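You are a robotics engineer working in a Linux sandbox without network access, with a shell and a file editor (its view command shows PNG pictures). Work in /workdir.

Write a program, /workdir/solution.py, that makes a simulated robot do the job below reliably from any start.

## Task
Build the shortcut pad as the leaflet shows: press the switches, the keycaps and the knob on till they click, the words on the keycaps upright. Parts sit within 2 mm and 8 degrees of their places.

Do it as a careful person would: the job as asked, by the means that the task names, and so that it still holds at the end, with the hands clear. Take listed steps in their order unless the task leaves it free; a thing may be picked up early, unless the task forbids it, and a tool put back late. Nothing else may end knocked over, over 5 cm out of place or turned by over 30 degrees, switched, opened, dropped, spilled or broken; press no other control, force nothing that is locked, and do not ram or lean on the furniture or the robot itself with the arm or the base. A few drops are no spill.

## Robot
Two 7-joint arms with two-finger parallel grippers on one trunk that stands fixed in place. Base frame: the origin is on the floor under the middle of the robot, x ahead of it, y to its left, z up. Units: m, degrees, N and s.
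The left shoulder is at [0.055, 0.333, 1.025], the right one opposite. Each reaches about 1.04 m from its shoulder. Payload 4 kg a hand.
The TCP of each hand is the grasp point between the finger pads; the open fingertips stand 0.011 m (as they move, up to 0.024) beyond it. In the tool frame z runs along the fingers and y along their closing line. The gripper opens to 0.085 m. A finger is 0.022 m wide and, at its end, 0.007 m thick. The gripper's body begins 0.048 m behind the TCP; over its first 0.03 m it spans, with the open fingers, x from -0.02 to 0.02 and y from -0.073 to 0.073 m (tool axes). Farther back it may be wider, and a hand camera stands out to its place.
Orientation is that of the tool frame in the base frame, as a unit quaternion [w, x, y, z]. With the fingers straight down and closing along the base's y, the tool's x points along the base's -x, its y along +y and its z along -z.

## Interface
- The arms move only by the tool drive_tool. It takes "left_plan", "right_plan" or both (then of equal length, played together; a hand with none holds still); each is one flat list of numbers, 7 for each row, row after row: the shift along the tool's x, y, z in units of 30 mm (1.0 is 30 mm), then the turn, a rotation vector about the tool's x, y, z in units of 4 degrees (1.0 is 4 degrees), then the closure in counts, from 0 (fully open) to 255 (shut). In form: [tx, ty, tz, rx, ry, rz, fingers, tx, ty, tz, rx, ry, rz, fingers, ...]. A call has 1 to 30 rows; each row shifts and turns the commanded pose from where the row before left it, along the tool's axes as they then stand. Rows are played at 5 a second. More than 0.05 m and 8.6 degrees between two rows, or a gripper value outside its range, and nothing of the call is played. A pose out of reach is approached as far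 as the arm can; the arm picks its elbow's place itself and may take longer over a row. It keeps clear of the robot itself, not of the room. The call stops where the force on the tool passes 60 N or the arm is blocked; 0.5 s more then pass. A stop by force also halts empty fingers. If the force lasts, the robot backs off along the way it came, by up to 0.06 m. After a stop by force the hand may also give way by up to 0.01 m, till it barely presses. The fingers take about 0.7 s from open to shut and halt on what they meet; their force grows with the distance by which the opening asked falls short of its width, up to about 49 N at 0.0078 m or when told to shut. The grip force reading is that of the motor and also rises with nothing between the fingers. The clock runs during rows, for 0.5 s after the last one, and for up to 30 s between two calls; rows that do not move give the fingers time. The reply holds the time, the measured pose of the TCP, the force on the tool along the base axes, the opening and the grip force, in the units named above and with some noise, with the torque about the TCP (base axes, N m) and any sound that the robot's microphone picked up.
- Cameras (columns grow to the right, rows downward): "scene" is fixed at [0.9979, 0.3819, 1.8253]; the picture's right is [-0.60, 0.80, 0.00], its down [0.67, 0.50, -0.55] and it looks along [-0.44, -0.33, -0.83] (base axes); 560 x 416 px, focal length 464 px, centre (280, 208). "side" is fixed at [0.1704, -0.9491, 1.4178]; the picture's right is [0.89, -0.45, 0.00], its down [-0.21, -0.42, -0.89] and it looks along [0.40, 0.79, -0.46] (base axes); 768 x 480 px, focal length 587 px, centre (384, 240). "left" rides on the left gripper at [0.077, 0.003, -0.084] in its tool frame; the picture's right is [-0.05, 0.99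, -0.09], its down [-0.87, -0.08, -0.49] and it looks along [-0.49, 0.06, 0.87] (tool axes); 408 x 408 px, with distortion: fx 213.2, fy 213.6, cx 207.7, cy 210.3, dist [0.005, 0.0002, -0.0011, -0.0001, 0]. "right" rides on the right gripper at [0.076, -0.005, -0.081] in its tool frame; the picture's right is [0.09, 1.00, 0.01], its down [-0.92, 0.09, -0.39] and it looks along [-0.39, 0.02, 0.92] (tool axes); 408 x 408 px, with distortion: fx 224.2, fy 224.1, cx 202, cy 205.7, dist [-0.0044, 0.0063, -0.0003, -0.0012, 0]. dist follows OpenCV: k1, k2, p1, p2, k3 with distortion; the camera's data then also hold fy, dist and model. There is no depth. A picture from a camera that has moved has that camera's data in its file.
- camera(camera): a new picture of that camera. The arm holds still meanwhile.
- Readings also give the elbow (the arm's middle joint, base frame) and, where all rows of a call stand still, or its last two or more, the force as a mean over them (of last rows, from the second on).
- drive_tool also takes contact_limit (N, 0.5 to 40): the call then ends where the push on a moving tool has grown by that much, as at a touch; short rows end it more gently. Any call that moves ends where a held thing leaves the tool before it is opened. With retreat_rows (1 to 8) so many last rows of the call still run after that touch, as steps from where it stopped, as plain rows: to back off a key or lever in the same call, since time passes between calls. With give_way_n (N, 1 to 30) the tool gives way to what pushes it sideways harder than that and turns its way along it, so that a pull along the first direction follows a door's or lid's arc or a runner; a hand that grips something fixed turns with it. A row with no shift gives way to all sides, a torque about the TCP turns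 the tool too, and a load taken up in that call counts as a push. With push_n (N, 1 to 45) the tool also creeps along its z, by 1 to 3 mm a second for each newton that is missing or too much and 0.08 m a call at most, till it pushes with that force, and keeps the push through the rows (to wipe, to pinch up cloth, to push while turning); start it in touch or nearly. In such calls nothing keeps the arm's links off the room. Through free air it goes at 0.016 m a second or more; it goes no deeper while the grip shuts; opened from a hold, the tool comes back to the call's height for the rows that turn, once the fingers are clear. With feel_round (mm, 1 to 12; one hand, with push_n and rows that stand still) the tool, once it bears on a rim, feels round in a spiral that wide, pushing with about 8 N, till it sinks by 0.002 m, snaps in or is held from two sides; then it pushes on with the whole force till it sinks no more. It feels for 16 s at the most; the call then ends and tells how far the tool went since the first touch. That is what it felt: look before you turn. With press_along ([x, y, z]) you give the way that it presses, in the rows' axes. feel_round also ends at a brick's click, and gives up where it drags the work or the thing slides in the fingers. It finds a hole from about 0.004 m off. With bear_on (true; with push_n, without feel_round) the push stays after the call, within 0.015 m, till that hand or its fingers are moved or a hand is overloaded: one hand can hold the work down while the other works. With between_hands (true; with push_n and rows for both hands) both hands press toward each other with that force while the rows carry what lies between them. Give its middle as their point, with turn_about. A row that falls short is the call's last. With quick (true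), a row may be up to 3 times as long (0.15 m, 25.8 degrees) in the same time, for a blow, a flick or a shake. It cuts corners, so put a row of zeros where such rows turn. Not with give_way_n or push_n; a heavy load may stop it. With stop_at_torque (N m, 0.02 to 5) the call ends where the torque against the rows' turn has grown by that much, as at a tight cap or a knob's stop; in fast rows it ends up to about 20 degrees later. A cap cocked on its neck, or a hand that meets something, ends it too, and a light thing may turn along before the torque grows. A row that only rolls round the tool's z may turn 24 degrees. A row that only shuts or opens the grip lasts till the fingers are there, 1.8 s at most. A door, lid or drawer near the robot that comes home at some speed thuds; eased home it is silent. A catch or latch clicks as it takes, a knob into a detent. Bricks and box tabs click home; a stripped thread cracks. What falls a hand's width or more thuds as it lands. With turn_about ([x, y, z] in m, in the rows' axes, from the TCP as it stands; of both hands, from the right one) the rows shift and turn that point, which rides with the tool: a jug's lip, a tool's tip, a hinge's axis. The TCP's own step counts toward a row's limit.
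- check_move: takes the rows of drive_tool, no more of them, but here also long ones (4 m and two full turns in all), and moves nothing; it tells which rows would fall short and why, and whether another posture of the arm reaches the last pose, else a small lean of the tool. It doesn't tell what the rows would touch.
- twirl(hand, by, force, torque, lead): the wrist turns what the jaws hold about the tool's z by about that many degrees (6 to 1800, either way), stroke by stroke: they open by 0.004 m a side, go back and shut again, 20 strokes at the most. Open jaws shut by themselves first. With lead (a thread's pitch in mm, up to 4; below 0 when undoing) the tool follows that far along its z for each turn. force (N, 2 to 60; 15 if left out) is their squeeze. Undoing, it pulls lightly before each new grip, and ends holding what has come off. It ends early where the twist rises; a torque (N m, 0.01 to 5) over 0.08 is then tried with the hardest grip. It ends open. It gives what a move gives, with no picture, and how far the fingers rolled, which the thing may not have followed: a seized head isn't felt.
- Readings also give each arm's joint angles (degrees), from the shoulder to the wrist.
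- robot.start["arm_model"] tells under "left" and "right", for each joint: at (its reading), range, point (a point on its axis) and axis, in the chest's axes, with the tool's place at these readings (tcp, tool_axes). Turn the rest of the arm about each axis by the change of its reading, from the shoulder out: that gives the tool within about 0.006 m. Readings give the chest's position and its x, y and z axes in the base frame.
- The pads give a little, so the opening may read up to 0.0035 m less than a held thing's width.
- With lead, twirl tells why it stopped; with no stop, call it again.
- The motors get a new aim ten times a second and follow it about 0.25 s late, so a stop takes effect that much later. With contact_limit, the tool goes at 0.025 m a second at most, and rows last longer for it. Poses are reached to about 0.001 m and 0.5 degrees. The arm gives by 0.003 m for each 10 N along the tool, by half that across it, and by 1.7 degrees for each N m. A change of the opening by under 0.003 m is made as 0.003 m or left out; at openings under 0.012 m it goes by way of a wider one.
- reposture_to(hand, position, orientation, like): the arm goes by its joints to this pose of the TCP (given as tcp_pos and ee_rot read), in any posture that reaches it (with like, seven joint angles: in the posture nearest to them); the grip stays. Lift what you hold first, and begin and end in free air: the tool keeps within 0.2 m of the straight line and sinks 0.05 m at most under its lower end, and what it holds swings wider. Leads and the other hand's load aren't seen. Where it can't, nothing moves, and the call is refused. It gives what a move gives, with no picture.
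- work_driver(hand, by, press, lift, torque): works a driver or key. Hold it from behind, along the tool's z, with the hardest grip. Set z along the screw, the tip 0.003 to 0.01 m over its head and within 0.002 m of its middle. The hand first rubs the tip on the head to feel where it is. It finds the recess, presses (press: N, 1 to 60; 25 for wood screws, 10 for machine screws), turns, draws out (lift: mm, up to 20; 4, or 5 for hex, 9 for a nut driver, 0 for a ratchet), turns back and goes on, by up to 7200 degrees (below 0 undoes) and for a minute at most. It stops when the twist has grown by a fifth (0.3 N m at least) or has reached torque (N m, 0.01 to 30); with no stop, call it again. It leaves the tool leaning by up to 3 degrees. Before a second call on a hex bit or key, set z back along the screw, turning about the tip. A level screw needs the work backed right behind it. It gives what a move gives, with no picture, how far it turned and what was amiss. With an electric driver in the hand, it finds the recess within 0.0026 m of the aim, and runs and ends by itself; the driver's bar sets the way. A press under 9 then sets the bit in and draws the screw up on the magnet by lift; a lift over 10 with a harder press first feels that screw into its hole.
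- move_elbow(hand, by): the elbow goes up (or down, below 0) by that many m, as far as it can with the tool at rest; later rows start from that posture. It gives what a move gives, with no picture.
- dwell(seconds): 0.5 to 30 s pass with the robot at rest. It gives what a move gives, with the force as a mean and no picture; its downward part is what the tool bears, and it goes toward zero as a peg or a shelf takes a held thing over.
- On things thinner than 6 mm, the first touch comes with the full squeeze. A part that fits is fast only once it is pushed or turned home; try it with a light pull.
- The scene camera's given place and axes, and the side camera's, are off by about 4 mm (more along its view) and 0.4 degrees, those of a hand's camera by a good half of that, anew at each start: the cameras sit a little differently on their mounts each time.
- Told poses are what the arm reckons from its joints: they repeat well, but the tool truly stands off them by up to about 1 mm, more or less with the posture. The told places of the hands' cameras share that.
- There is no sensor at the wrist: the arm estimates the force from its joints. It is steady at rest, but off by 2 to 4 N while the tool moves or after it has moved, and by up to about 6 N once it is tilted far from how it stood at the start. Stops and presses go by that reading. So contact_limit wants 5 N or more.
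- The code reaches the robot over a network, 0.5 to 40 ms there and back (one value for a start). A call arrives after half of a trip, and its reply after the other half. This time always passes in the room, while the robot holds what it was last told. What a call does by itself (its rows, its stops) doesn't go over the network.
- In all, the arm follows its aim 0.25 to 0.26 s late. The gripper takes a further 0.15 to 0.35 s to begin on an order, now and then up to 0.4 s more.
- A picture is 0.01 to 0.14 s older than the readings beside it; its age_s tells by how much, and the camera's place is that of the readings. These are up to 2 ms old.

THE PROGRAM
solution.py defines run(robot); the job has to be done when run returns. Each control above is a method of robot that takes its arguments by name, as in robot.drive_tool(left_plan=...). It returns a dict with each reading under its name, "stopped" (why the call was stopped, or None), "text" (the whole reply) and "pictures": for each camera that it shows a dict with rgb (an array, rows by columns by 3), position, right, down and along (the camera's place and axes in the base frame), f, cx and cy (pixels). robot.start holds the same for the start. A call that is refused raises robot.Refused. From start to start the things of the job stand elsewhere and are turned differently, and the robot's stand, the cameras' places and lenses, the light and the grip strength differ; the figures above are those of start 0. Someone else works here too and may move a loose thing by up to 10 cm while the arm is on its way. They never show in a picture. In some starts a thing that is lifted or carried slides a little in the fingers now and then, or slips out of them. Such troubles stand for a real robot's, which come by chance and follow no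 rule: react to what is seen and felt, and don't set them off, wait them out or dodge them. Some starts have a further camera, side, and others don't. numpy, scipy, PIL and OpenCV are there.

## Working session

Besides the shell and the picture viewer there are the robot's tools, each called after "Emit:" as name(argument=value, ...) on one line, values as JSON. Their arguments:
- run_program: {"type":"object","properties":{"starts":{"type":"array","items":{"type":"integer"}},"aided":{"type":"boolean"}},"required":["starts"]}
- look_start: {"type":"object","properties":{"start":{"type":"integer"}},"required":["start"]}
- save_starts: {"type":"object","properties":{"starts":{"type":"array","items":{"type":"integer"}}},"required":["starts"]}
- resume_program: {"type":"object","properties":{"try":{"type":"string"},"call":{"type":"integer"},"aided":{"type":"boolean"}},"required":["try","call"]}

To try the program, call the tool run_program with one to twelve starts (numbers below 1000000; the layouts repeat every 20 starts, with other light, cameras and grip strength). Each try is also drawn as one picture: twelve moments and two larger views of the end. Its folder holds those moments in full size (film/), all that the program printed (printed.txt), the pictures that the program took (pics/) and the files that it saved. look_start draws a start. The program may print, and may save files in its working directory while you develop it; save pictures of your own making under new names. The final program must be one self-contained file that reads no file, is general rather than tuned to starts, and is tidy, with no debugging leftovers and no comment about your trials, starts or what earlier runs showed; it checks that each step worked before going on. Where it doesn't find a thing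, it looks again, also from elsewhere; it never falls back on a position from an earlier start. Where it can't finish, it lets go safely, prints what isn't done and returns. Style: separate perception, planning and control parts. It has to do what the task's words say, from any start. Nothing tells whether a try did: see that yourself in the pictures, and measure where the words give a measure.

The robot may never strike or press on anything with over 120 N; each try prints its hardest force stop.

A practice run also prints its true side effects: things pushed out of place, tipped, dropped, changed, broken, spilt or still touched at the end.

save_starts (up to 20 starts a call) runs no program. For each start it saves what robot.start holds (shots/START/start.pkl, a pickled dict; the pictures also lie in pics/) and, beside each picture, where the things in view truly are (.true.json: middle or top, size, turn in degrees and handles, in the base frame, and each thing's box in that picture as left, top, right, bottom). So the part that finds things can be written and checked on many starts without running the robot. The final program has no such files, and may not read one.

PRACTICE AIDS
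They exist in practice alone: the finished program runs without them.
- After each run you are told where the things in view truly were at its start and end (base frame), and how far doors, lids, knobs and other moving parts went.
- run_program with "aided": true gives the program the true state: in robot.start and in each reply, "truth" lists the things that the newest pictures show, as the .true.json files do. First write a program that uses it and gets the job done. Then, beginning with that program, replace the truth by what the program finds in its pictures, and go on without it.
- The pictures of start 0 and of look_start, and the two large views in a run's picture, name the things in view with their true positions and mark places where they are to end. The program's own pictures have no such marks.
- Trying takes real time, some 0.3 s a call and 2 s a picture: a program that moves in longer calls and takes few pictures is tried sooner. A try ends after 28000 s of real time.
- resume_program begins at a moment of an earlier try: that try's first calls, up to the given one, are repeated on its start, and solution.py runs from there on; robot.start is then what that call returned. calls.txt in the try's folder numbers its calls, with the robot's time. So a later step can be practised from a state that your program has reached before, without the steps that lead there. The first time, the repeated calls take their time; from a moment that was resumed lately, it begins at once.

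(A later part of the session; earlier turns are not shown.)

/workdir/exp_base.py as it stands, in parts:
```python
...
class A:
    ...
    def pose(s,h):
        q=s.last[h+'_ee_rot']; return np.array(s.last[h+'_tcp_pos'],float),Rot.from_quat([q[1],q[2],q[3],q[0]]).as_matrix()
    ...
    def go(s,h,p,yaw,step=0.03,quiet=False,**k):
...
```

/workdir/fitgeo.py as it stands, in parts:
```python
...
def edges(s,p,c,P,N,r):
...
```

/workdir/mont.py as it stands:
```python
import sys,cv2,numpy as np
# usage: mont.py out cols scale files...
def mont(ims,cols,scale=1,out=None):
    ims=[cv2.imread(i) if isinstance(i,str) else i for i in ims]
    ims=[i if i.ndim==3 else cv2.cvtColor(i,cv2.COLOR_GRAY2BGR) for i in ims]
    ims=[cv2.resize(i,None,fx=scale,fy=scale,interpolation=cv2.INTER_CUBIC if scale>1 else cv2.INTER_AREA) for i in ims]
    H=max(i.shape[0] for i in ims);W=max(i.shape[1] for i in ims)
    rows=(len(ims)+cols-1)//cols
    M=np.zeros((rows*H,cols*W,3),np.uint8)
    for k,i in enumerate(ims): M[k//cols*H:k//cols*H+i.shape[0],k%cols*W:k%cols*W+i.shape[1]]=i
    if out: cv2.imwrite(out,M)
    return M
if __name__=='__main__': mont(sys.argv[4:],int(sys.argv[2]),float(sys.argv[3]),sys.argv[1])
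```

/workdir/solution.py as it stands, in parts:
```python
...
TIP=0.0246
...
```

```bash
cd /workdir
mkdir -p src; cat > src/10_base.py <<'E'
import itertools
from dataclasses import dataclass, field

import cv2
import numpy as np
from scipy.ndimage import gaussian_filter1d
from scipy.optimize import least_squares
from scipy.spatial.transform import Rotation

MM = 1e-3
UP = np.array([0.0, 0.0, 1.0])
DOWN = np.diag([-1.0, 1.0, -1.0])


def spin(degrees):
    """Rotation about the vertical."""
    c, s = np.cos(np.radians(degrees)), np.sin(np.radians(degrees))
    return np.array([[c, -s, 0.0], [s, c, 0.0], [0.0, 0.0, 1.0]])


def wrap(angle, period=360.0):
    return (angle + period / 2) % period - period / 2


def heading(vector):
    return float(np.degrees(np.arctan2(vector[1], vector[0])))


def flat(vector):
    """Length of a vector as seen from above."""
    return float(np.hypot(vector[0], vector[1]))


def at_height(point, z):
    return np.array([point[0], point[1], z])


@dataclass
class Pose:
    """An upright frame: its origin and its turn about the vertical, in degrees."""
    pos: np.ndarray
    yaw: float

    def world(self, points):
        return np.asarray(points, float) @ spin(self.yaw).T + self.pos

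    def local(self, points):
        return (np.asarray(points, float) - self.pos) @ spin(self.yaw)

    def moved(self, x=0.0, y=0.0, z=0.0, yaw=0.0):
        return Pose(self.world([x, y, z]), self.yaw + yaw)

E
cat > src/30_view.py <<'E'
class View:
    """A picture with its camera; mount corrects a hand camera's told place (mm, degrees)."""

    def __init__(self, picture, tool_axes=DOWN, mount=np.zeros(6)):
        self.picture, self.tool_axes = picture, tool_axes
        told = np.array([picture["right"], picture["down"], picture["along"]], float).T
        self.axes = told @ Rotation.from_rotvec(mount[3:], degrees=True).as_matrix()
        self.pos = np.asarray(picture["position"], float) + tool_axes @ mount[:3] * MM
        self.focal = np.array([picture["f"], picture.get("fy", picture["f"])], float)
        self.centre = np.array([picture["cx"], picture["cy"]], float) - 0.5
        self.dist = np.asarray(picture.get("dist", np.zeros(5)), float)
        self.size = np.array(picture["rgb"].shape[1::-1])

    def remounted(self, mount):
        return View(self.picture, self.tool_axes, mount)

    def project(self, points):
        p = (np.asarray(points, float) - self.pos) @ self.axes
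        depth = np.maximum(p[..., 2], 1e-3)
        x, y = np.clip(p[..., 0] / depth, -2, 2), np.clip(p[..., 1] / depth, -2, 2)
        k1, k2, p1, p2, k3 = self.dist
        r2 = x * x + y * y
        r = np.minimum(r2, 2.5)
        gain = 1 + r * (k1 + r * (k2 + r * k3))
        u = x * gain + 2 * p1 * x * y + p2 * (r2 + 2 * x * x)
        v = y * gain + p1 * (r2 + 2 * y * y) + 2 * p2 * x * y
        return np.stack([u, v], -1) * self.focal + self.centre

    def shows(self, pixels, margin=2):
        return ((pixels > margin) & (pixels < self.size - 1 - margin)).all(-1)

    def sample(self, pixels, image=None):
        """Colours at an array of pixel positions."""
        image = self.picture["rgb"].astype(np.float32) if image is None else image
        grid = pixels.reshape(len(pixels), -1, 2).astype(np.float32)
        values = cv2.remap(image, grid[..., 0], grid[..., 1], cv2.INTER_CUBIC,
                           borderMode=cv2.BORDER_REPLICATE)
        return values.reshape(pixels.shape[:-1] + image.shape[2:])

    def plan(self, frame, size, step, image=None):
        """The level plane of a frame as seen from above, and where the picture covers it."""
        pixels = self.project(plan_points(frame, size, step))
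        return self.sample(pixels, image), self.shows(pixels)


def plan_points(frame, size, step):
    """World points of a plan: its columns run along the frame's x and its rows against y."""
    nx, ny = (int(round(side / step)) for side in size)
    x = (np.arange(nx) - (nx - 1) / 2) * step
    y = ((ny - 1) / 2 - np.arange(ny)) * step
    return frame.world(np.stack(np.broadcast_arrays(x[None], y[:, None], 0.0), -1))


def outline(length, width, spacing, inset):
    """Points round a rectangle and the outward normal at each."""
    points, normals = [], []
    for nx, ny in ((1, 0), (-1, 0), (0, 1), (0, -1)):
        half = (width if nx else length) / 2 - inset
        for t in np.linspace(-half, half, int(2 * half / spacing) + 1):
            points.append([nx * length / 2 + t * abs(ny), ny * width / 2 + t * abs(nx), 0.0])
            normals.append([nx, ny, 0.0])
    return np.array(points), np.array(normals)


def seek_edges(view, points, normals, reach, image=None, along=2):
    """The strongest edge within reach pixels across each of some level model edges."""
    pixels = view.project(points)
    tangent = view.project(points + np.cross(normals, UP) * MM) - pixels
    tangent /= np.linalg.norm(tangent, axis=1, keepdims=True) + 1e-9
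    across = tangent[:, ::-1] * [1, -1]
    outward = view.project(points + normals * MM) - pixels
    across *= np.sign((outward * across).sum(1, keepdims=True))
    steps = np.arange(-reach - 2, reach + 2.01, 0.25)
    probes = (pixels[:, None, None] + steps[None, :, None, None] * across[:, None, None]
              + np.arange(-along, along + 1)[None, None, :, None] * tangent[:, None, None])
    profile = view.sample(probes, image).mean(2).reshape(len(points), len(steps), -1)
    slope = 4 * np.linalg.norm(gaussian_filter1d(profile, 2.5, axis=1, order=1), axis=2)
    peak = slope[:, 8:-8].argmax(1) + 8
    before, best, after = (slope[np.arange(len(peak)), peak + k] for k in (-1, 0, 1))
    offset = steps[peak] + 0.125 * (before - after) / np.minimum(before - 2 * best + after, -1e-6)
    real = (best >= before) & (best >= after) & view.shows(pixels, reach + 3)
    return pixels + np.where(real, offset, 0)[:, None] * across, across, best * real

E
cat > src/60_arm.py <<'E'
class Arm:
    """One arm with its fingers pointing down: moves, grips and takes pictures."""

    def __init__(self, robot, side):
        self.robot, self.side, self.reply = robot, side, robot.start
        self.sense = 1 if side == "left" else -1
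        self.counts = 0
        self.mount = np.zeros(6)
        self.heard = ""
        self.aim, self.aim_axes = self.pos, self.axes
        self.yaw = heading(-self.axes[:, 0])

    @property
    def pos(self):
        return np.array(self.reply[self.side + "_tcp_pos"], float)

    @property
    def axes(self):
        w, x, y, z = self.reply[self.side + "_ee_rot"]
        return Rotation.from_quat([x, y, z, w]).as_matrix()

    @property
    def opening(self):
        return self.reply[self.side + "_opening"]

    @property
    def force(self):
        return np.array(self.reply[self.side + "_ft_force"], float)

    def drive(self, rows, **options):
        for first in range(0, len(rows), 30):
            plan = [float(value) for row in rows[first:first + 30] for value in row]
            self.reply = self.robot.drive_tool(**{self.side + "_plan": plan}, **options)
            if self.reply["stopped"]:
                self.aim = self.pos
                return False
        return True

    def still(self, count=1):
        return [[0, 0, 0, 0, 0, 0, self.counts]] * count

    def rows_to(self, pos, yaw, step):
        count = int(np.ceil(max(1, np.linalg.norm(pos - self.aim) / step, abs(yaw - self.yaw) / 8)))
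        rows = []
        for k in range(1, count + 1):
            axes = spin(self.yaw + (yaw - self.yaw) * k / count) @ DOWN
            shift = self.aim_axes.T @ (pos - self.aim) / count / 0.03
            turn = Rotation.from_matrix(self.aim_axes.T @ axes).as_rotvec(degrees=True) / 4
            rows.append([*shift, *turn, self.counts])
            self.aim_axes = axes
        self.aim, self.yaw = np.array(pos, float), yaw
        return rows

    def move(self, pos, yaw=None, step=0.03, rest=1, **options):
        rows = self.rows_to(np.asarray(pos, float), self.yaw if yaw is None else yaw, step)
        return self.drive(rows + self.still(rest), **options)

    def grip(self, opening):
        self.counts = int(np.clip(round(255 * (1 - opening / 0.085)), 0, 255))
        self.drive(self.still())

    def look(self):
        picture = self.robot.camera(camera=self.side)["pictures"][self.side]
        return View(picture, self.axes, self.mount)

E
cat > expc.py <<'E'
import pickle
CASE=(0.1752,0.0934); TIP=0.0246
def fit_case(views,case,mount,free,reaches=(10,6,3,3)):
    P,N=outline(*CASE,4*MM,3*MM)
    x=np.r_[case.pos/MM,case.yaw,mount]; free=np.array(free)
    for r in reaches:
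        c=Pose(x[:3]*MM,x[3]); obs=[]
        for v in views:
            v=v.remounted(x[4:]); W=c.world(P); n=N@spin(c.yaw).T
            q,a,s=seek_edges(v,W,n,r); ok=(s>8)&(((v.pos-W)*n).sum(1)<0); obs.append((v,P[ok],q[ok],a[ok]))
        def res(y):
            z=x.copy(); z[free]=y; c=Pose(z[:3]*MM,z[3])
            return np.concatenate([((v.remounted(z[4:]).project(c.world(p))-q)*a).sum(1) for v,p,q,a in obs])
        sol=least_squares(res,x[free],loss='cauchy',f_scale=r/8); x[free]=sol.x
    return Pose(x[:3]*MM,x[3]),x[4:],np.median(abs(sol.fun))
SH=[]
def keep(arm,tag,**k):
    v=arm.look(); SH.append(dict(tag=tag,pic=v.picture,axes=arm.axes,mount=arm.mount.copy(),pos=arm.pos,side=arm.side,opening=arm.opening,**k)); pickle.dump(SH,open('shots.pkl','wb')); return v
def log(arm,tag,ref=None):
    base=('time','left_','right_','chest','head','left joints','right joints')
    print(tag,'d',np.round((arm.pos-(arm.aim if ref is None else ref))/MM,1),'F',arm.force,'op',arm.opening,[l[:200] for l in arm.reply['text'].split('\n') if not l.startswith(base)])
def calib(arm,case):
    views=[]; y=case.yaw+90; s=arm.sense
    for rho,dx,dy,h in ((10,0,-0.03,.05),(90,0.04,0,.05),(90,-0.04,0,.05),(180,0.04,0,.05),(180,-0.04,0,.09),(270,0,0,.05),(180,0,0,.05)):
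        yaw=y+s*rho; arm.move(case.world([dx,dy,h])+spin(yaw)@[0.078,0,0],yaw,rest=2); views.append(keep(arm,'cal'))
    case,arm.mount,e=fit_case(views,case,arm.mount,[0,1,2,3,4,5,7,8,9])
    arm.grip(0); arm.move(case.world([.04,0.0,.04]),y+s*90); arm.move(case.world([.04,0.0,TIP-0.004]),step=0.003,rest=2); log(arm,'touch')
    dz=arm.pos[2]-TIP-case.pos[2]; arm.mount[2]-=dz/MM; case.pos[2]+=dz
    arm.move(case.world([.04,0.0,.06]))
    print('calib',case,arm.mount.round(2),e)
    return case
def truth(robot,n,T=None):
    return [Pose(np.r_[x['centre'][:2],x['foot_top_z'][0]],x['yaw']) for x in (T or robot.start['truth']) if x['name']==n]
E
cat > build.py <<'E'
import sys,glob
parts=sorted(glob.glob('src/*.py'))
s='\n'.join(open(p).read() for p in parts+sys.argv[1:])
open('solution.py','w').write(s.rstrip('\n')+'\n')
E
cat > e1.py <<'E'
def run(robot):
    L,R=Arm(robot,'left'),Arm(robot,'right')
    c0=truth(robot,'shortcut pad case')[0]; c0.pos[2]+=0.018
    L.move([0.35,0.4,1.15])
    R.move(c0.world([0,0,.1])); case=calib(R,c0); R.grip(0.085)
    sw=truth(robot,'key switch')
    for k in (3,4):
        for yaw,d in ((0,0.078),(0,0.0),(-90,0.078),(-90,0)):
            y=sw[k].yaw+90+yaw; R.move(sw[k].pos+spin(y)@[d,0,0.048],y,rest=2); keep(R,'sw',part=sw[k],case=case)
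    R.move([0.4,-0.2,1.1],0); R.move([0.35,-0.3,1.15],0)
    L.move(c0.world([0,0,.1]),20); case=calib(L,c0); L.grip(0.085)
    for n in ('red keycap','volume knob'):
        p=truth(robot,n)[0]
        for yaw,d in ((0,0.078),(0,0.0),(90,0.078),(90,0),(180,0.078),(180,0)):
            y=p.yaw+90+yaw; L.move(p.pos+spin(y)@[d,0,0.048],y,rest=2); keep(L,n,part=p,case=case)
    print('\n'*3000)
E
python3 build.py expc.py e1.py
```

```text
(no output)
```

Emit:
run_program(starts=[17], aided=true)

```text
start 17: the program crashed; ended at 38 s after 23 calls; force stops 0; side effects: none; picture: runs/006_start17/film.png
truly, at the start (base frame, m): shortcut pad case middle [0.582, 0.089, 0.868], turned -80.0 degrees; key switch middle [0.647, -0.067, 0.865], turned -84.0 degrees; key switch middle [0.653, -0.116, 0.865], turned -84.0 degrees; key switch middle [0.658, -0.164, 0.865], turned -84.0 degrees; key switch middle [0.601, -0.072, 0.865], turned -84.0 degrees; key switch middle [0.606, -0.121, 0.865], turned -84.0 degrees; key switch middle [0.612, -0.17, 0.865], turned -84.0 degrees; blue keycap middle [0.531, 0.349, 0.861], turned -80.0 degrees; green keycap middle [0.575, 0.406, 0.861], turned -80.0 degrees; yellow keycap middle [0.54, 0.302, 0.861], turned -80.0 degrees; white keycap middle [0.591, 0.311, 0.861], turned -80.0 degrees; red keycap middle [0.583, 0.359, 0.861], turned -80.0 degrees; purple keycap middle [0.523, 0.397, 0.861], turned -80.0 degrees; volume knob middle [0.577, 0.254, 0.864], turned -80.0 degrees; switch tray middle [0.632, -0.118, 0.867], turned -84.0 degrees; keycap tray middle [0.564, 0.326, 0.866], turned -80.0 degrees
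truly, at the end (base frame, m): shortcut pad case middle [0.582, 0.089, 0.868], turned -80.0 degrees; key switch middle [0.647, -0.067, 0.865], turned -84.0 degrees; key switch middle [0.653, -0.116, 0.865], turned -84.0 degrees; key switch middle [0.658, -0.164, 0.865], turned -84.0 degrees; key switch middle [0.601, -0.072, 0.865], turned -84.0 degrees; key switch middle [0.606, -0.121, 0.865], turned -84.0 degrees; key switch middle [0.612, -0.17, 0.865], turned -84.0 degrees; blue keycap middle [0.531, 0.349, 0.861], turned -80.0 degrees; green keycap middle [0.575, 0.406, 0.861], turned -80.0 degrees; yellow keycap middle [0.54, 0.302, 0.861], turned -80.0 degrees; white keycap middle [0.591, 0.311, 0.861], turned -80.0 degrees; red keycap middle [0.583, 0.359, 0.861], turned -80.0 degrees; purple keycap middle [0.523, 0.397, 0.861], turned -80.0 degrees; volume knob middle [0.577, 0.254, 0.864], turned -80.0 degrees; switch tray middle [0.632, -0.118, 0.867], turned -84.0 degrees; rechargeable battery middle [0.801, -0.097, 0.877], turned -80.0 degrees
touch d [0.2 0.1 5.6] F [-1.4 -2.9  7.9] op 0.0 []
calib Pose(pos=array([0.5821171 , 0.08945628, 0.871     ]), yaw=np.float64(-80.26393386009293)) [ 0.58  3.42 -1.57 -0.04  0.28  0.19] 0.21676835469578384
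Traceback (most recent call last):
  File "solution.py", line 246, in run
    y=sw[k].yaw+90+yaw; R.move(sw[k].pos+spin(y)@[d,0,0.048],y,rest=2); keep(R,'sw',part=sw[k],case=case)
                                                                        ~~~~^^^^^^^^^^^^^^^^^^^^^^^^^^^^^
  File "solution.py", line 221, in keep
    v=arm.look(); SH.append(dict(tag=tag,pic=v.picture,axes=arm.axes,mount=arm.mount.copy(),pos=arm.pos,side=arm.side,opening=arm.opening,**k)); pickle.dump(SH,open('shots.pkl','wb')); return v
                                                                                                                                                 ~~~~~~~~~~~^^^^^^^^^^^^^^^^^^^^^^^^^^^
_pickle.PicklingError: Can't pickle <class '<run_path>.Pose'>: import of module '<run_path>' failed
```

```bash
cd /workdir; sed -i "s/opening=arm.opening,\*\*k))/opening=arm.opening,**{a:((b.pos,b.yaw) if isinstance(b,Pose) else b) for a,b in k.items()}))/" expc.py
cat >> expc.py <<'E'
def run(robot):
    import traceback
    try: main(robot)
    except Exception: print(traceback.format_exc())
    print('\n'*3000)
E
sed -i 's/^def run(robot)/def main(robot)/; /3000/d' e1.py; python3 build.py expc.py e1.py
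```

```text
(no output)
```

Emit:
run_program(starts=[17], aided=true)

```text
start 17: the program ran to its end; ended at 122 s after 83 calls; force stops 0; side effects: none; picture: runs/007_start17/film.png
truly, at the start (base frame, m): shortcut pad case middle [0.582, 0.089, 0.868], turned -80.0 degrees; key switch middle [0.647, -0.067, 0.865], turned -84.0 degrees; key switch middle [0.653, -0.116, 0.865], turned -84.0 degrees; key switch middle [0.658, -0.164, 0.865], turned -84.0 degrees; key switch middle [0.601, -0.072, 0.865], turned -84.0 degrees; key switch middle [0.606, -0.121, 0.865], turned -84.0 degrees; key switch middle [0.612, -0.17, 0.865], turned -84.0 degrees; blue keycap middle [0.531, 0.349, 0.861], turned -80.0 degrees; green keycap middle [0.575, 0.406, 0.861], turned -80.0 degrees; yellow keycap middle [0.54, 0.302, 0.861], turned -80.0 degrees; white keycap middle [0.591, 0.311, 0.861], turned -80.0 degrees; red keycap middle [0.583, 0.359, 0.861], turned -80.0 degrees; purple keycap middle [0.523, 0.397, 0.861], turned -80.0 degrees; volume knob middle [0.577, 0.254, 0.864], turned -80.0 degrees; switch tray middle [0.632, -0.118, 0.867], turned -84.0 degrees; keycap tray middle [0.564, 0.326, 0.866], turned -80.0 degrees
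truly, at the end (base frame, m):
```

```bash
cd /workdir; grep -v '^$' runs/007_start17/printed.txt | cut -c1-250; cat > dev.py <<'E'
import glob,pickle,sys
exec('\n'.join(open(p).read() for p in sorted(glob.glob('/workdir/src/*.py'))))
from mont import mont
def V(s): return View(s['pic'],s['axes'],s['mount'])
def bgr(im,g=0.8): return (255*(np.clip(im,0,255)/255)**g).astype(np.uint8)[...,::-1].copy()
E
python3 - <<'E'
from dev import *
S=[s for s in pickle.load(open('runs/007_start17/shots.pkl','rb')) if s['tag']!='cal']
ims=[]
for s in S[:4]+S[8:12]+S[14:18]:
    h={'sw':.0115,'red keycap':.011,'volume knob':.017}[s['tag']]
    p=Pose(*s['part']).moved(z=h); im=bgr(V(s).plan(p,(.04,.04),.0001)[0])
    for k in range(1,8): cv2.line(im,(k*50,0),(k*50,10),(0,0,0)); cv2.line(im,(0,k*50),(10,k*50),(0,0,0))
    ims.append(im)
mont(ims,4,1,'pics/a.png')
E
```

```text
touch d [-0.1  0.   5.7] F [-0.9 -1.7  9. ] op 0.0 []
calib Pose(pos=array([0.58210972, 0.08937357, 0.8711    ]), yaw=np.float64(-80.21120361471144)) [ 0.87  3.32 -1.69 -0.15  0.39  0.16] 0.17532751860343665
touch d [0.4 0.2 5.7] F [-1.5  0.9  8.8] op 0.0 []
calib Pose(pos=array([0.58288588, 0.08988362, 0.8721    ]), yaw=np.float64(-80.09820180983527)) [-1.34 -1.44 -1.68 -0.06 -0.1  -0.11] 0.22771674846033596
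```

View /workdir/pics/a.png

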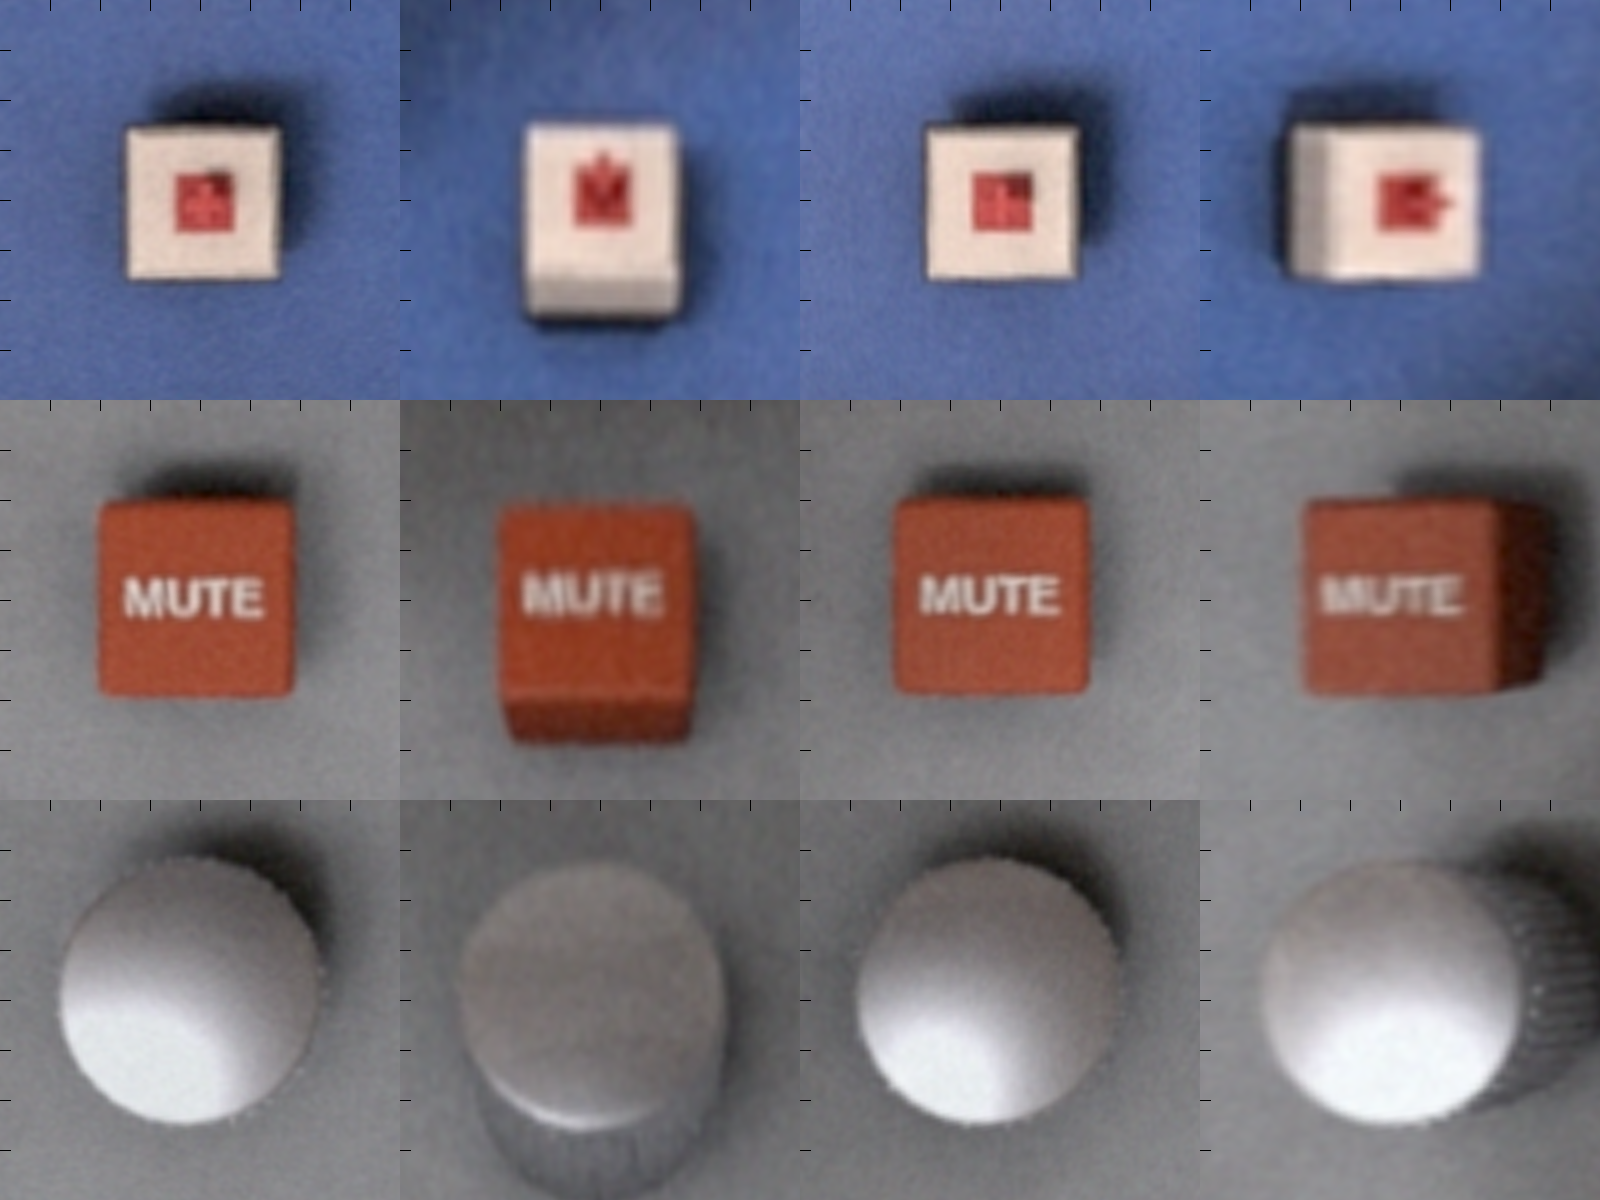

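```bash
cd /workdir
cat >> expc.py <<'E'
def fit_top(view,pose,size,h,round_=False):
    if round_:
        a=np.radians(np.arange(0,360,8)); N=np.c_[np.cos(a),np.sin(a),0*a]; P=N*size/2
    else: P,N=outline(size,size,1*MM,2.5*MM)
    P=P+[0,0,h]; x=np.r_[pose.pos[:2]/MM,pose.yaw,0]
    mk=lambda x:Pose(np.r_[x[:2]*MM,pose.pos[2]],x[2])
    for r in (5,3,2):
        c=mk(x); q,a,s=seek_edges(view,c.world(P),N@spin(c.yaw).T,r,along=1); ok=s>4
        x=least_squares(lambda x:np.r_[((view.project(mk(x).world(P+N*x[3]*MM))-q)*a).sum(1)[ok],(x[2]-pose.yaw)*.01],x,loss='cauchy',f_scale=r/6).x
    return mk(x)
def settle(arm,p,n=4):
    arm.move(p,rest=2); tgt=np.array(p)
    for i in range(n):
        e=tgt-arm.pos
        if flat(e)<0.3*MM and abs(e[2])<0.4*MM: break
        arm.move(arm.aim+0.7*e,rest=2)
    print('  settle',i,np.round((arm.pos-tgt)/MM,1))
def pick(arm,p,size,h,tip,rho,round_=False):
    y=p.yaw+90+arm.sense*rho; arm.grip(size+0.012)
    arm.move(at_height(arm.pos,p.pos[2]+0.085)); arm.move(p.pos+spin(y)@[0.078,0,0.085],y); arm.move(p.pos+spin(y)@[0.078,0,0.055],y,rest=2)
    p=fit_top(keep(arm,'nadir',part=p),p,size,h,round_); y=p.yaw+90+arm.sense*rho
    arm.move(p.pos+[0,0,0.055],y); arm.move(p.pos+[0,0,TIP-0.002],step=0.006,rest=2); log(arm,'floor'); p.pos[2]=arm.pos[2]-TIP
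    settle(arm,p.pos+[0,0,TIP+tip]); arm.grip(0); log(arm,'grip')
    off=Pose(arm.pos,y).local(p.pos); off[1]=0; keep(arm,'held',part=p); print('  off',off/MM)
    arm.move(at_height(arm.pos,p.pos[2]+0.085)); return off
E
cat > e2.py <<'E'
def main(robot):
    L,R=Arm(robot,'left'),Arm(robot,'right')
    c0=truth(robot,'shortcut pad case')[0]; c0.pos[2]+=0.018
    L.move([0.35,0.4,1.15])
    R.move(c0.world([0,0,.1])); case=calib(R,c0)
    sw=truth(robot,'key switch')
    seats=[(x,y) for y in (.0185,-.0185) for x in (-.0596,-.0227,.0142)]
    for k,(dx,dy) in enumerate(((0,0),(0.8,0),(0,0.8),(1.5,0),(0,-1.5),(2.5,0))):
        print('=== offset',dx,dy)
        off=pick(R,sw[k],.0155,.0115,.007,0)
        y=case.yaw+90; seat=case.world([*seats[k],0]); tgt=seat-spin(y)@off+spin(y)@[dx*MM,dy*MM,0]
        R.move(tgt+[0,0,.04],y); settle(R,tgt+[0,0,.002]); keep(R,'hover',case=case)
        a=R.aim.copy()
        for d in (3,5,7,9,11,14,17):
            R.move(a-[0,0,d*MM],step=0.001,rest=2); log(R,' down %d'%d,tgt)
        R.move(R.pos,rest=1); R.grip(0.026); R.move(tgt+[0,0,.03]); log(R,'up'); 
        R.move(case.world([0,0,.06])+spin(y-90)@[0.078,0,0],y-90,rest=2); v=keep(R,'after',case=case); c2,_,e=fit_case([v],case,R.mount,[0,1,3]); print('case moved',(c2.pos-case.pos)/MM,c2.yaw-case.yaw); case=c2
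E
python3 build.py expc.py e2.py
```

```text
(no output)
```

Emit:
run_program(starts=[17], aided=true)

```text
start 17: the program ran to its end; ended at 304 s after 224 calls; force stops 2, the hardest at 60 N; side effects: none; picture: runs/008_start17/film.png
truly, at the start (base frame, m): shortcut pad case middle [0.582, 0.089, 0.868], turned -80.0 degrees; key switch middle [0.647, -0.067, 0.865], turned -84.0 degrees; key switch middle [0.653, -0.116, 0.865], turned -84.0 degrees; key switch middle [0.658, -0.164, 0.865], turned -84.0 degrees; key switch middle [0.601, -0.072, 0.865], turned -84.0 degrees; key switch middle [0.606, -0.121, 0.865], turned -84.0 degrees; key switch middle [0.612, -0.17, 0.865], turned -84.0 degrees; blue keycap middle [0.531, 0.349, 0.861], turned -80.0 degrees; green keycap middle [0.575, 0.406, 0.861], turned -80.0 degrees; yellow keycap middle [0.54, 0.302, 0.861], turned -80.0 degrees; white keycap middle [0.591, 0.311, 0.861], turned -80.0 degrees; red keycap middle [0.583, 0.359, 0.861], turned -80.0 degrees; purple keycap middle [0.523, 0.397, 0.861], turned -80.0 degrees; volume knob middle [0.577, 0.254, 0.864], turned -80.0 degrees; switch tray middle [0.632, -0.118, 0.867], turned -84.0 degrees; keycap tray middle [0.564, 0.326, 0.866], turned -80.0 degrees
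truly, at the end (base frame, m): shortcut pad case middle [0.657, -0.152, 0.868], turned -67.0 degrees; key switch middle [0.501, -0.264, 0.864], turned 67.0 degrees; key switch middle [0.487, -0.151, 0.864], turned -87.0 degrees; key switch middle [0.094, -0.13, 0.055], turned -83.0 degrees; key switch middle [0.479, -0.168, 0.864], turned 138.0 degrees; key switch middle [0.473, -0.124, 0.864], turned -17.0 degrees; key switch middle [0.693, -0.041, 0.86], turned 118.0 degrees; blue keycap middle [0.531, 0.349, 0.861], turned -80.0 degrees; green keycap middle [0.575, 0.406, 0.861], turned -80.0 degrees; yellow keycap middle [0.54, 0.302, 0.861], turned -80.0 degrees; white keycap middle [0.591, 0.311, 0.861], turned -80.0 degrees; red keycap middle [0.583, 0.359, 0.861], turned -80.0 degrees; purple keycap middle [0.523, 0.397, 0.861], turned -80.0 degrees; volume knob middle [0.577, 0.254, 0.864], turned -80.0 degrees; rechargeable battery middle [0.801, -0.097, 0.877], turned -80.0 degrees; switch tray middle [0.534, -0.181, 0.867], turned 102.0 degrees
```

```bash
cd /workdir; grep -v '^$' runs/008_start17/printed.txt | cut -c1-150
```

```text
touch d [0.5 0.  5.6] F [-1.9 -1.6  8.7] op 0.0 []
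calib Pose(pos=array([0.58212704, 0.08940045, 0.871     ]), yaw=np.float64(-80.07822583812211)) [ 1.23  3.66 -1.61 -0.28  0.36 -0.01] 0.19667474680872
=== offset 0 0
floor d [-24.2  40.5   1.1] F [-0.2 -1.8  3.7] op 0.028 []
  settle 3 [-0.  -1.1  0.1]
grip d [-34.8  31.7  -1.3] F [ 0.4 -1.1  0.2] op 0.0032 []
  off [  0.2557023   0.        -31.8      ]
  settle 3 [5.1 1.4 2.2]
 down 3 d [5.1 1.4 4.2] F [ 1.8 -4.7 15.8] op 0.0032 []
 down 5 d [5.1 1.4 4.2] F [ 1.  -5.4 18.1] op 0.0032 []
 down 7 d [5.1 1.4 4.2] F [ 0.8 -5.4 20. ] op 0.0032 []
 down 9 d [5.1 1.6 4.2] F [-1.4 -6.9 22.2] op 0.0032 []
 down 11 d [5.2 1.6 4.2] F [-1.9 -7.2 24.2] op 0.0032 []
 down 14 d [5.2 1.8 4.2] F [-1.5 -7.9 28.7] op 0.0032 []
 down 17 d [5.3 1.9 4.2] F [-3.9 -9.3 31.9] op 0.0032 []
up d [ 34.5 -78.5  -4.3] F [ 0.9 -0.2 -1.6] op 0.0259 []
case moved [ 1.92661337 -3.43081423  0.        ] -0.8107362837853032
=== offset 0.8 0
floor d [-49.2 -85.5  -2.6] F [-1.6 -0.8  9.9] op 0.0259 []
  settle 3 [2.3 0.3 0.8]
grip d [-21.5 -96.8  -6.7] F [ 0.9 -1.3 -0.5] op 0.0 []
  off [ -2.0470824   0.        -31.5      ]
  settle 3 [1.9 1.4 0.4]
 down 3 d [1.5 1.7 0.9] F [-0.3 -1.4  5.5] op 0.0 ['stops so far: 1, the hardest at 60 N']
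 down 5 d [1.5 1.8 0.8] F [-1.3 -2.3  8.5] op 0.0 ['stops so far: 1, the hardest at 60 N']
 down 7 d [1.6 2.  0.8] F [-1.8 -3.1 11. ] op 0.0 ['stops so far: 1, the hardest at 60 N']
 down 9 d [1.6 2.  0.7] F [-2.3 -3.5 13.3] op 0.0 ['stops so far: 1, the hardest at 60 N']
 down 11 d [1.5 2.  0.7] F [-2.8 -4.  15.5] op 0.0 ['stops so far: 1, the hardest at 60 N']
 down 14 d [1.5 2.  0.6] F [-3.4 -4.3 19.1] op 0.0 ['stops so far: 1, the hardest at 60 N']
 down 17 d [1.4 2.  0.6] F [-4.6 -5.3 22.7] op 0.0 ['stops so far: 1, the hardest at 60 N']
up d [ 25.2   3.4 -29.5] F [ 1.2 -2.   0.4] op 0.0259 ['right hand out of reach, approached as far as the arm can: row 1 (row 1: joint 4 at its end (1
case moved [-0.98161852 -2.20352371  0.        ] -1.3721604132801701
=== offset 0 0.8
floor d [  0.4 -11.5  21.5] F [-6.3  0.2 28.3] op 0.0269 ['stops so far: 2, the hardest at 60 N']
  settle 3 [0.7 0.1 0.4]
grip d [  2.7 -13.4   1.9] F [ 0.1  0.2 -0.3] op 0.0 ['stops so far: 2, the hardest at 60 N']
  off [ -0.74154994   0.         -31.5       ]
  settle 3 [-0.5  1.7 -0.2]
 down 3 d [-0.4  2.1 -1.2] F [ 0.  -1.   0.6] op 0.0 ['stops so far: 2, the hardest at 60 N']
 down 5 d [-0.   2.  -3.4] F [ 0.6 -1.1 -0.4] op 0.0 ['stops so far: 2, the hardest at 60 N']
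 down 7 d [-0.3  2.2 -5.2] F [ 0.2 -0.6 -1.2] op 0.0 ['stops so far: 2, the hardest at 60 N']
 down 9 d [-0.   2.3 -7.6] F [-0.1 -0.9 -0.1] op 0.0 ['stops so far: 2, the hardest at 60 N']
 down 11 d [ 0.3  2.4 -9.8] F [ 0.4 -0.1 -0.8] op 0.0 ['stops so far: 2, the hardest at 60 N']
 down 14 d [  0.6   2.  -13. ] F [ 0.8 -0.2  0.5] op 0.0 ['stops so far: 2, the hardest at 60 N']
 down 17 d [  0.5   1.8 -16. ] F [-0.3 -0.3 -0.5] op 0.0 ['stops so far: 2, the hardest at 60 N']
up d [ 65.7 -27.4   2.5] F [ 1.   0.1 -0.6] op 0.0259 ['stops so far: 2, the hardest at 60 N']
numpy/_core/fromnumeric.py:3860: RuntimeWarning: Mean o
  return _methods._mean(a, axis=axis, dtype=dtype,
numpy/_core/_methods.py:144: RuntimeWarning: invalid va
  ret = ret.dtype.type(ret / rcount)
case moved [0. 0. 0.] 0.0
=== offset 1.5 0
floor d [ 24.9 -16.9  17.2] F [-7.8 -2.4 25.7] op 0.0264 ['stops so far: 2, the hardest at 60 N']
  settle 3 [-1.   1.2 -0.4]
grip d [ 28.9 -10.5  -2.8] F [ 0.2 -0.1 -0.1] op 0.0 ['stops so far: 2, the hardest at 60 N']
  off [  0.45712579   0.         -31.2       ]
  settle 3 [ 0.2  2.5 -1.1]
 down 3 d [ 0.4  2.7 -1.7] F [ 0.2 -1.5 -1. ] op 0.0 ['stops so far: 2, the hardest at 60 N']
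 down 5 d [ 0.3  2.5 -4.5] F [ 0.4 -0.6  0.2] op 0.0 ['stops so far: 2, the hardest at 60 N']
 down 7 d [ 0.3  2.5 -6.5] F [ 1.2 -0.4  0.2] op 0.0 ['stops so far: 2, the hardest at 60 N']
 down 9 d [ 0.7  2.9 -8.7] F [-0.1 -0.3 -0.1] op 0.0 ['stops so far: 2, the hardest at 60 N']
 down 11 d [  0.7   2.8 -10.3] F [ 0.2 -0.7 -0.3] op 0.0 ['stops so far: 2, the hardest at 60 N']
 down 14 d [  1.2   2.2 -13.8] F [ 0.6 -0.6 -0.2] op 0.0 ['stops so far: 2, the hardest at 60 N']
 down 17 d [  1.    2.7 -17.2] F [ 1.3 -1.4 -0.4] op 0.0 ['stops so far: 2, the hardest at 60 N']
up d [ 82.9 -50.    0.5] F [ 0.4  0.1 -0.3] op 0.0259 ['stops so far: 2, the hardest at 60 N']
case moved [0. 0. 0.] 0.0
=== offset 0 -1.5
floor d [ 15.3 -52.2  17.4] F [-8.8 -3.1 28.4] op 0.0264 ['stops so far: 2, the hardest at 60 N']
  settle 3 [ 1.   0.3 -0.6]
grip d [ 28.8 -49.   -2.8] F [ 0.6 -1.   0.8] op 0.0 ['stops so far: 2, the hardest at 60 N']
  off [ -1.00841639   0.         -31.        ]
  settle 3 [ 0.2  1.7 -0.4]
 down 3 d [ 0.3  2.2 -1.5] F [-0.1 -0.8 -1.3] op 0.0 ['stops so far: 2, the hardest at 60 N']
 down 5 d [ 0.3  2.  -3.9] F [ 0.7 -0.9 -1. ] op 0.0 ['stops so far: 2, the hardest at 60 N']
 down 7 d [ 0.4  2.1 -6. ] F [ 0.6 -0.7 -1. ] op 0.0 ['stops so far: 2, the hardest at 60 N']
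 down 9 d [ 0.4  2.1 -7.8] F [ 0.2  0.  -0.1] op 0.0 ['stops so far: 2, the hardest at 60 N']
 down 11 d [  1.2   2.1 -10.2] F [ 0.9 -1.3 -0.2] op 0.0 ['stops so far: 2, the hardest at 60 N']
 down 14 d [  1.2   2.1 -13.5] F [ 0.9 -0.7  0.2] op 0.0 ['stops so far: 2, the hardest at 60 N']
 down 17 d [  1.3   2.3 -16.5] F [ 0.9 -1.7 -0.4] op 0.0 ['stops so far: 2, the hardest at 60 N']
up d [ 72.4 -50.7  -0.5] F [ 1.3 -0.7  0.2] op 0.0259 ['stops so far: 2, the hardest at 60 N']
case moved [0. 0. 0.] 0.0
=== offset 2.5 0
floor d [  3.2 -53.6  12.1] F [-8.1 -4.  25.1] op 0.0264 ['stops so far: 2, the hardest at 60 N']
  settle 3 [1.1 0.8 0.6]
grip d [ 16.4 -52.2  -3. ] F [ 0.7 -0.5 -0.4] op 0.0 ['stops so far: 2, the hardest at 60 N']
  off [ -1.26944598   0.         -32.2       ]
  settle 3 [ 0.9  1.6 -0.3]
 down 3 d [ 0.9  1.8 -1.9] F [-0.1 -1.1  0.6] op 0.0 ['stops so far: 2, the hardest at 60 N']
 down 5 d [ 1.1  2.1 -3.6] F [ 0.7 -1.5  1. ] op 0.0 ['stops so far: 2, the hardest at 60 N']
 down 7 d [ 1.1  2.5 -5.2] F [ 0.4 -1.1  0.1] op 0.0 ['stops so far: 2, the hardest at 60 N']
 down 9 d [ 1.1  2.  -7.5] F [ 0.7 -1.5 -1.2] op 0.0 ['stops so far: 2, the hardest at 60 N']
 down 11 d [ 0.9  2.1 -9.9] F [ 0.5 -0.9 -0.5] op 0.0 ['stops so far: 2, the hardest at 60 N']
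 down 14 d [  1.1   2.2 -13.3] F [ 0.1 -0.7 -0.5] op 0.0 ['stops so far: 2, the hardest at 60 N']
 down 17 d [  1.3   1.5 -16.7] F [ 0.9 -1.1  0.3] op 0.0 ['stops so far: 2, the hardest at 60 N']
up d [ 63.6 -51.5  -1.7] F [-0.1 -0.7 -1.7] op 0.0259 ['stops so far: 2, the hardest at 60 N']
case moved [0. 0. 0.] 0.0
```

```bash
cd /workdir
python3 - <<'E'
s=open('src/60_arm.py').read()
a=s.index('    def drive('); b=s.index('    def still(')
s=s[:a]+'''    def stretch(self, pos):
        """Distance from the shoulder to the wrist with the TCP at pos."""
        return float(np.linalg.norm(pos + WRIST_HEIGHT * UP - self.shoulder))

    def resync(self):
        self.aim, self.aim_axes = self.pos, self.axes
        self.yaw += wrap(heading(-self.axes[:, 0]) - self.yaw)

    def drive(self, rows, **options):
        for first in range(0, len(rows), 30):
            plan = [float(value) for row in rows[first:first + 30] for value in row]
            self.reply = self.robot.drive_tool(**{self.side + "_plan": plan}, **options)
            if self.reply["stopped"] or "out of reach" in self.reply["text"]:
                self.resync()
                return False
        return True

'''+s[b:]
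s=s.replace('''    def grip(''','''    def go(self, pos, yaw=None, step=0.03, rest=1):
        """A move through free air, with its arrival checked."""
        yaw = self.yaw if yaw is None else yaw
        for _ in range(3):
            self.move(pos, yaw, step, rest)
            twist = Rotation.from_matrix(self.axes.T @ spin(yaw) @ DOWN).magnitude()
            if np.linalg.norm(self.pos - pos) < 2.5 * MM and np.degrees(twist) < 1.2:
                return
            self.resync()
        raise RuntimeError(f"the {self.side} hand did not get to {np.round(pos, 3)} " + self.reply["text"])

    def grip(''')
s=s.replace("        self.counts = 0\n","        self.shoulder = np.array([0.06, 0.33 * self.sense, 1.025])\n        self.counts = 0\n")
s='WRIST_HEIGHT = 0.3095\n\n\n'+s
open('src/60_arm.py','w').write(s)
s=open('expc.py').read()
s=s.replace("arm.move(case.world([dx,dy,h])+spin(yaw)@[0.078,0,0],yaw,rest=2); views","p=case.world([dx,dy,h])+spin(yaw)@[0.078,0,0]\n        while arm.stretch(p)>0.725: p=p+(arm.shoulder-p)*[1,1,0]*.01\n        arm.go(p,yaw,rest=2); views")
s=s.replace("""    arm.move(at_height(arm.pos,p.pos[2]+0.085)); arm.move(p.pos+spin(y)@[0.078,0,0.085],y); arm.move(p.pos+spin(y)@[0.078,0,0.055],y,rest=2)""",
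"""    if arm.stretch(p.pos+spin(y)@[0.078,0,0.075])>0.725: y+=arm.sense*90
    arm.go(at_height(arm.pos,p.pos[2]+0.075)); arm.go(p.pos+spin(y)@[0.078,0,0.075],y); arm.go(p.pos+spin(y)@[0.078,0,0.055],y,rest=2)""")
s=s.replace("arm.move(p.pos+[0,0,0.055],y);","arm.go(p.pos+[0,0,0.055],y);").replace("arm.move(at_height(arm.pos,p.pos[2]+0.085)); return","arm.go(at_height(arm.pos,p.pos[2]+0.075)); return").replace("arm.move(p,rest=2); tgt","arm.go(p,rest=2); tgt")
open('expc.py','w').write(s)
s=open('e2.py').read()
s=s.replace("R.move(tgt+[0,0,.04],y)","R.go(tgt+[0,0,.025],y)").replace("R.move(R.pos,rest=1); R.grip(0.026); R.move(tgt+[0,0,.03])","R.move(at_height(a,R.pos[2]),rest=1); R.grip(0.026); R.go(tgt+[0,0,.025])").replace("R.move(case.world([0,0,.06])","R.go(case.world([0,0,.055])").replace("(3,5,7,9,11,14,17)","(4,8,12,18,26)").replace("sw=truth(robot,'key switch')","sw=truth(robot,'key switch')[::-1]")
open('e2.py','w').write(s)
E
python3 build.py expc.py e2.py
```

```text
(no output)
```

Emit:
run_program(starts=[18], aided=true)

```text
start 18: the program ran to its end; ended at 81 s after 54 calls; force stops 0; side effects: none; picture: runs/009_start18/film.png
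truly, at the start (base frame, m): shortcut pad case middle [0.544, -0.004, 0.867], turned -76.0 degrees; key switch middle [0.613, -0.16, 0.864], turned -133.0 degrees; key switch middle [0.624, -0.195, 0.864], turned -11.0 degrees; key switch middle [0.634, -0.25, 0.864], turned -87.0 degrees; key switch middle [0.561, -0.168, 0.864], turned 82.0 degrees; key switch middle [0.545, -0.201, 0.864], turned 25.0 degrees; key switch middle [0.576, -0.258, 0.864], turned -157.0 degrees; blue keycap middle [0.471, 0.267, 0.861], turned -123.0 degrees; green keycap middle [0.537, 0.343, 0.861], turned 124.0 degrees; yellow keycap middle [0.489, 0.313, 0.861], turned -57.0 degrees; white keycap middle [0.541, 0.285, 0.861], turned -171.0 degrees; red keycap middle [0.537, 0.245, 0.861], turned 111.0 degrees; purple keycap middle [0.475, 0.22, 0.861], turned -54.0 degrees; volume knob middle [0.509, 0.171, 0.864], turned -45.0 degrees; keycap tray middle [0.512, 0.254, 0.866], turned -85.0 degrees; sleeved wire on its holder middle [0.691, 0.194, 0.861], turned -34.0 degrees
truly, at the end (base frame, m): shortcut pad case middle [0.544, -0.004, 0.867], turned -76.0 degrees; key switch middle [0.613, -0.16, 0.864], turned -133.0 degrees; key switch middle [0.624, -0.195, 0.864], turned -11.0 degrees; key switch middle [0.634, -0.25, 0.864], turned -87.0 degrees; key switch middle [0.561, -0.168, 0.864], turned 82.0 degrees; key switch middle [0.545, -0.201, 0.864], turned 25.0 degrees; key switch middle [0.548, 0.059, 0.876], turned -75.0 degrees; blue keycap middle [0.471, 0.267, 0.861], turned -123.0 degrees; green keycap middle [0.537, 0.343, 0.861], turned 124.0 degrees; yellow keycap middle [0.489, 0.313, 0.861], turned -57.0 degrees; white keycap middle [0.541, 0.285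, 0.861], turned -171.0 degrees; red keycap middle [0.537, 0.245, 0.861], turned 111.0 degrees; purple keycap middle [0.475, 0.22, 0.861], turned -54.0 degrees; volume knob middle [0.509, 0.171, 0.864], turned -45.0 degrees; switch tray middle [0.589, -0.21, 0.866], turned -91.0 degrees; rechargeable battery middle [0.714, -0.188, 0.876], turned -27.0 degrees
```

```bash
cd /workdir; grep -v '^$' runs/009_start18/printed.txt | cut -c1-150 | head -90
```

```text
touch d [-0.4 -0.4  2.3] F [-0.6 -1.3  4.6] op 0.0 []
calib Pose(pos=array([ 0.54442364, -0.00374943,  0.8707    ]), yaw=np.float64(-76.35115840151472)) [ 0.38 -1.83  1.7  -0.05 -0.08 -0.03] 0.19192077480
=== offset 0 0
floor d [-0.8 -0.5  1.2] F [ 0.2 -1.5  3.9] op 0.028 []
  settle 1 [-0.1  0.2  0.2]
grip d [-0.6 -0.9  0.7] F [-0.2 -1.2  0.6] op 0.0152 []
  off [ -0.71915695   0.         -32.1       ]
  settle 3 [0.2 0.4 0.7]
 down 4 d [ 0.1  0.4 -1.6] F [ 0.3 -0.5 -0.6] op 0.0152 []
 down 8 d [ 0.1  0.5 -1.6] F [-1.3 -1.6  5.2] op 0.0152 []
 down 12 d [-0.   0.5 -1.7] F [-3.  -3.  10.6] op 0.0152 []
 down 18 d [-0.1  0.5 -1.8] F [-6.  -5.5 19. ] op 0.0152 []
 down 26 d [-0.1  0.6 -2.1] F [-8.7 -8.2 29.6] op 0.0152 []
up d [-0.2 -0.2  0.6] F [ 0.2 -0.8  0.3] op 0.026 []
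case moved [0.01934319 0.24471226 0.        ] -0.16210219278870852
=== offset 0.8 0
Traceback (most recent call last):
  File "solution.py", line 264, in run
    try: main(robot)
         ~~~~^^^^^^^
  File "solution.py", line 303, in main
    off=pick(R,sw[k],.0155,.0115,.007,0)
  File "solution.py", line 287, in pick
    arm.go(at_height(arm.pos,p.pos[2]+0.075)); arm.go(p.pos+spin(y)@[0.078,0,0.075],y); arm.go(p.pos+spin(y)@[0.078,0,0.055],y,rest=2)
                                               ~~~~~~^^^^^^^^^^^^^^^^^^^^^^^^^^^^^^^^^
  File "solution.py", line 216, in go
    raise RuntimeError(f"the {self.side} hand did not get to {np.round(pos, 3)} " + self.reply["text"])
RuntimeError: the right hand did not get to [ 0.512 -0.13   0.93 ] time: 81.2
left_tcp_pos: [0.3505, 0.3999, 1.1499]
left_ee_rot: [-0.001, 0.0, 1.0, 0.0]
left_ft_force: [1.4, 0.1, -1.1]
left_torque: [0.01, 0.06, -0.01]
left_opening: 0.0852
left_grasp_force: 0.0
left_joint angles: [-91.3, 18.7, -102.4, 87.9, 18.4, 95.9, 170.3]
left_elbow: [0.0441, 0.4588, 1.4249]
right_tcp_pos: [0.5189, -0.1202, 0.929]
right_ee_rot: [0.001, -0.612, 0.791, -0.001]
right_ft_force: [0.9, -0.8, 0.2]
right_torque: [0.34, 0.01, 0.19]
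right_opening: 0.0288
right_grasp_force: 0.1
right_joint angles: [-6.6, 82.1, -116.9, 83.5, 84.7, 117.4, 175.5]
right_elbow: [0.4721, -0.3919, 1.0882]
right hand out of reach, approached as far as the arm can: row 1 (row 1: joint 6, 7 at its end (1 is at the shoulder); short by 0.002 m and 8.0 degree
right joints allow a turn about the tool's z of: [360.0, 0.0]
chest position: [0.0, -0.0001, 1.0248]
chest axes: [[1.0, 0.0, 0.0], [0.0, 1.0, 0.0], [0.0, 0.0, 1.0]]
```

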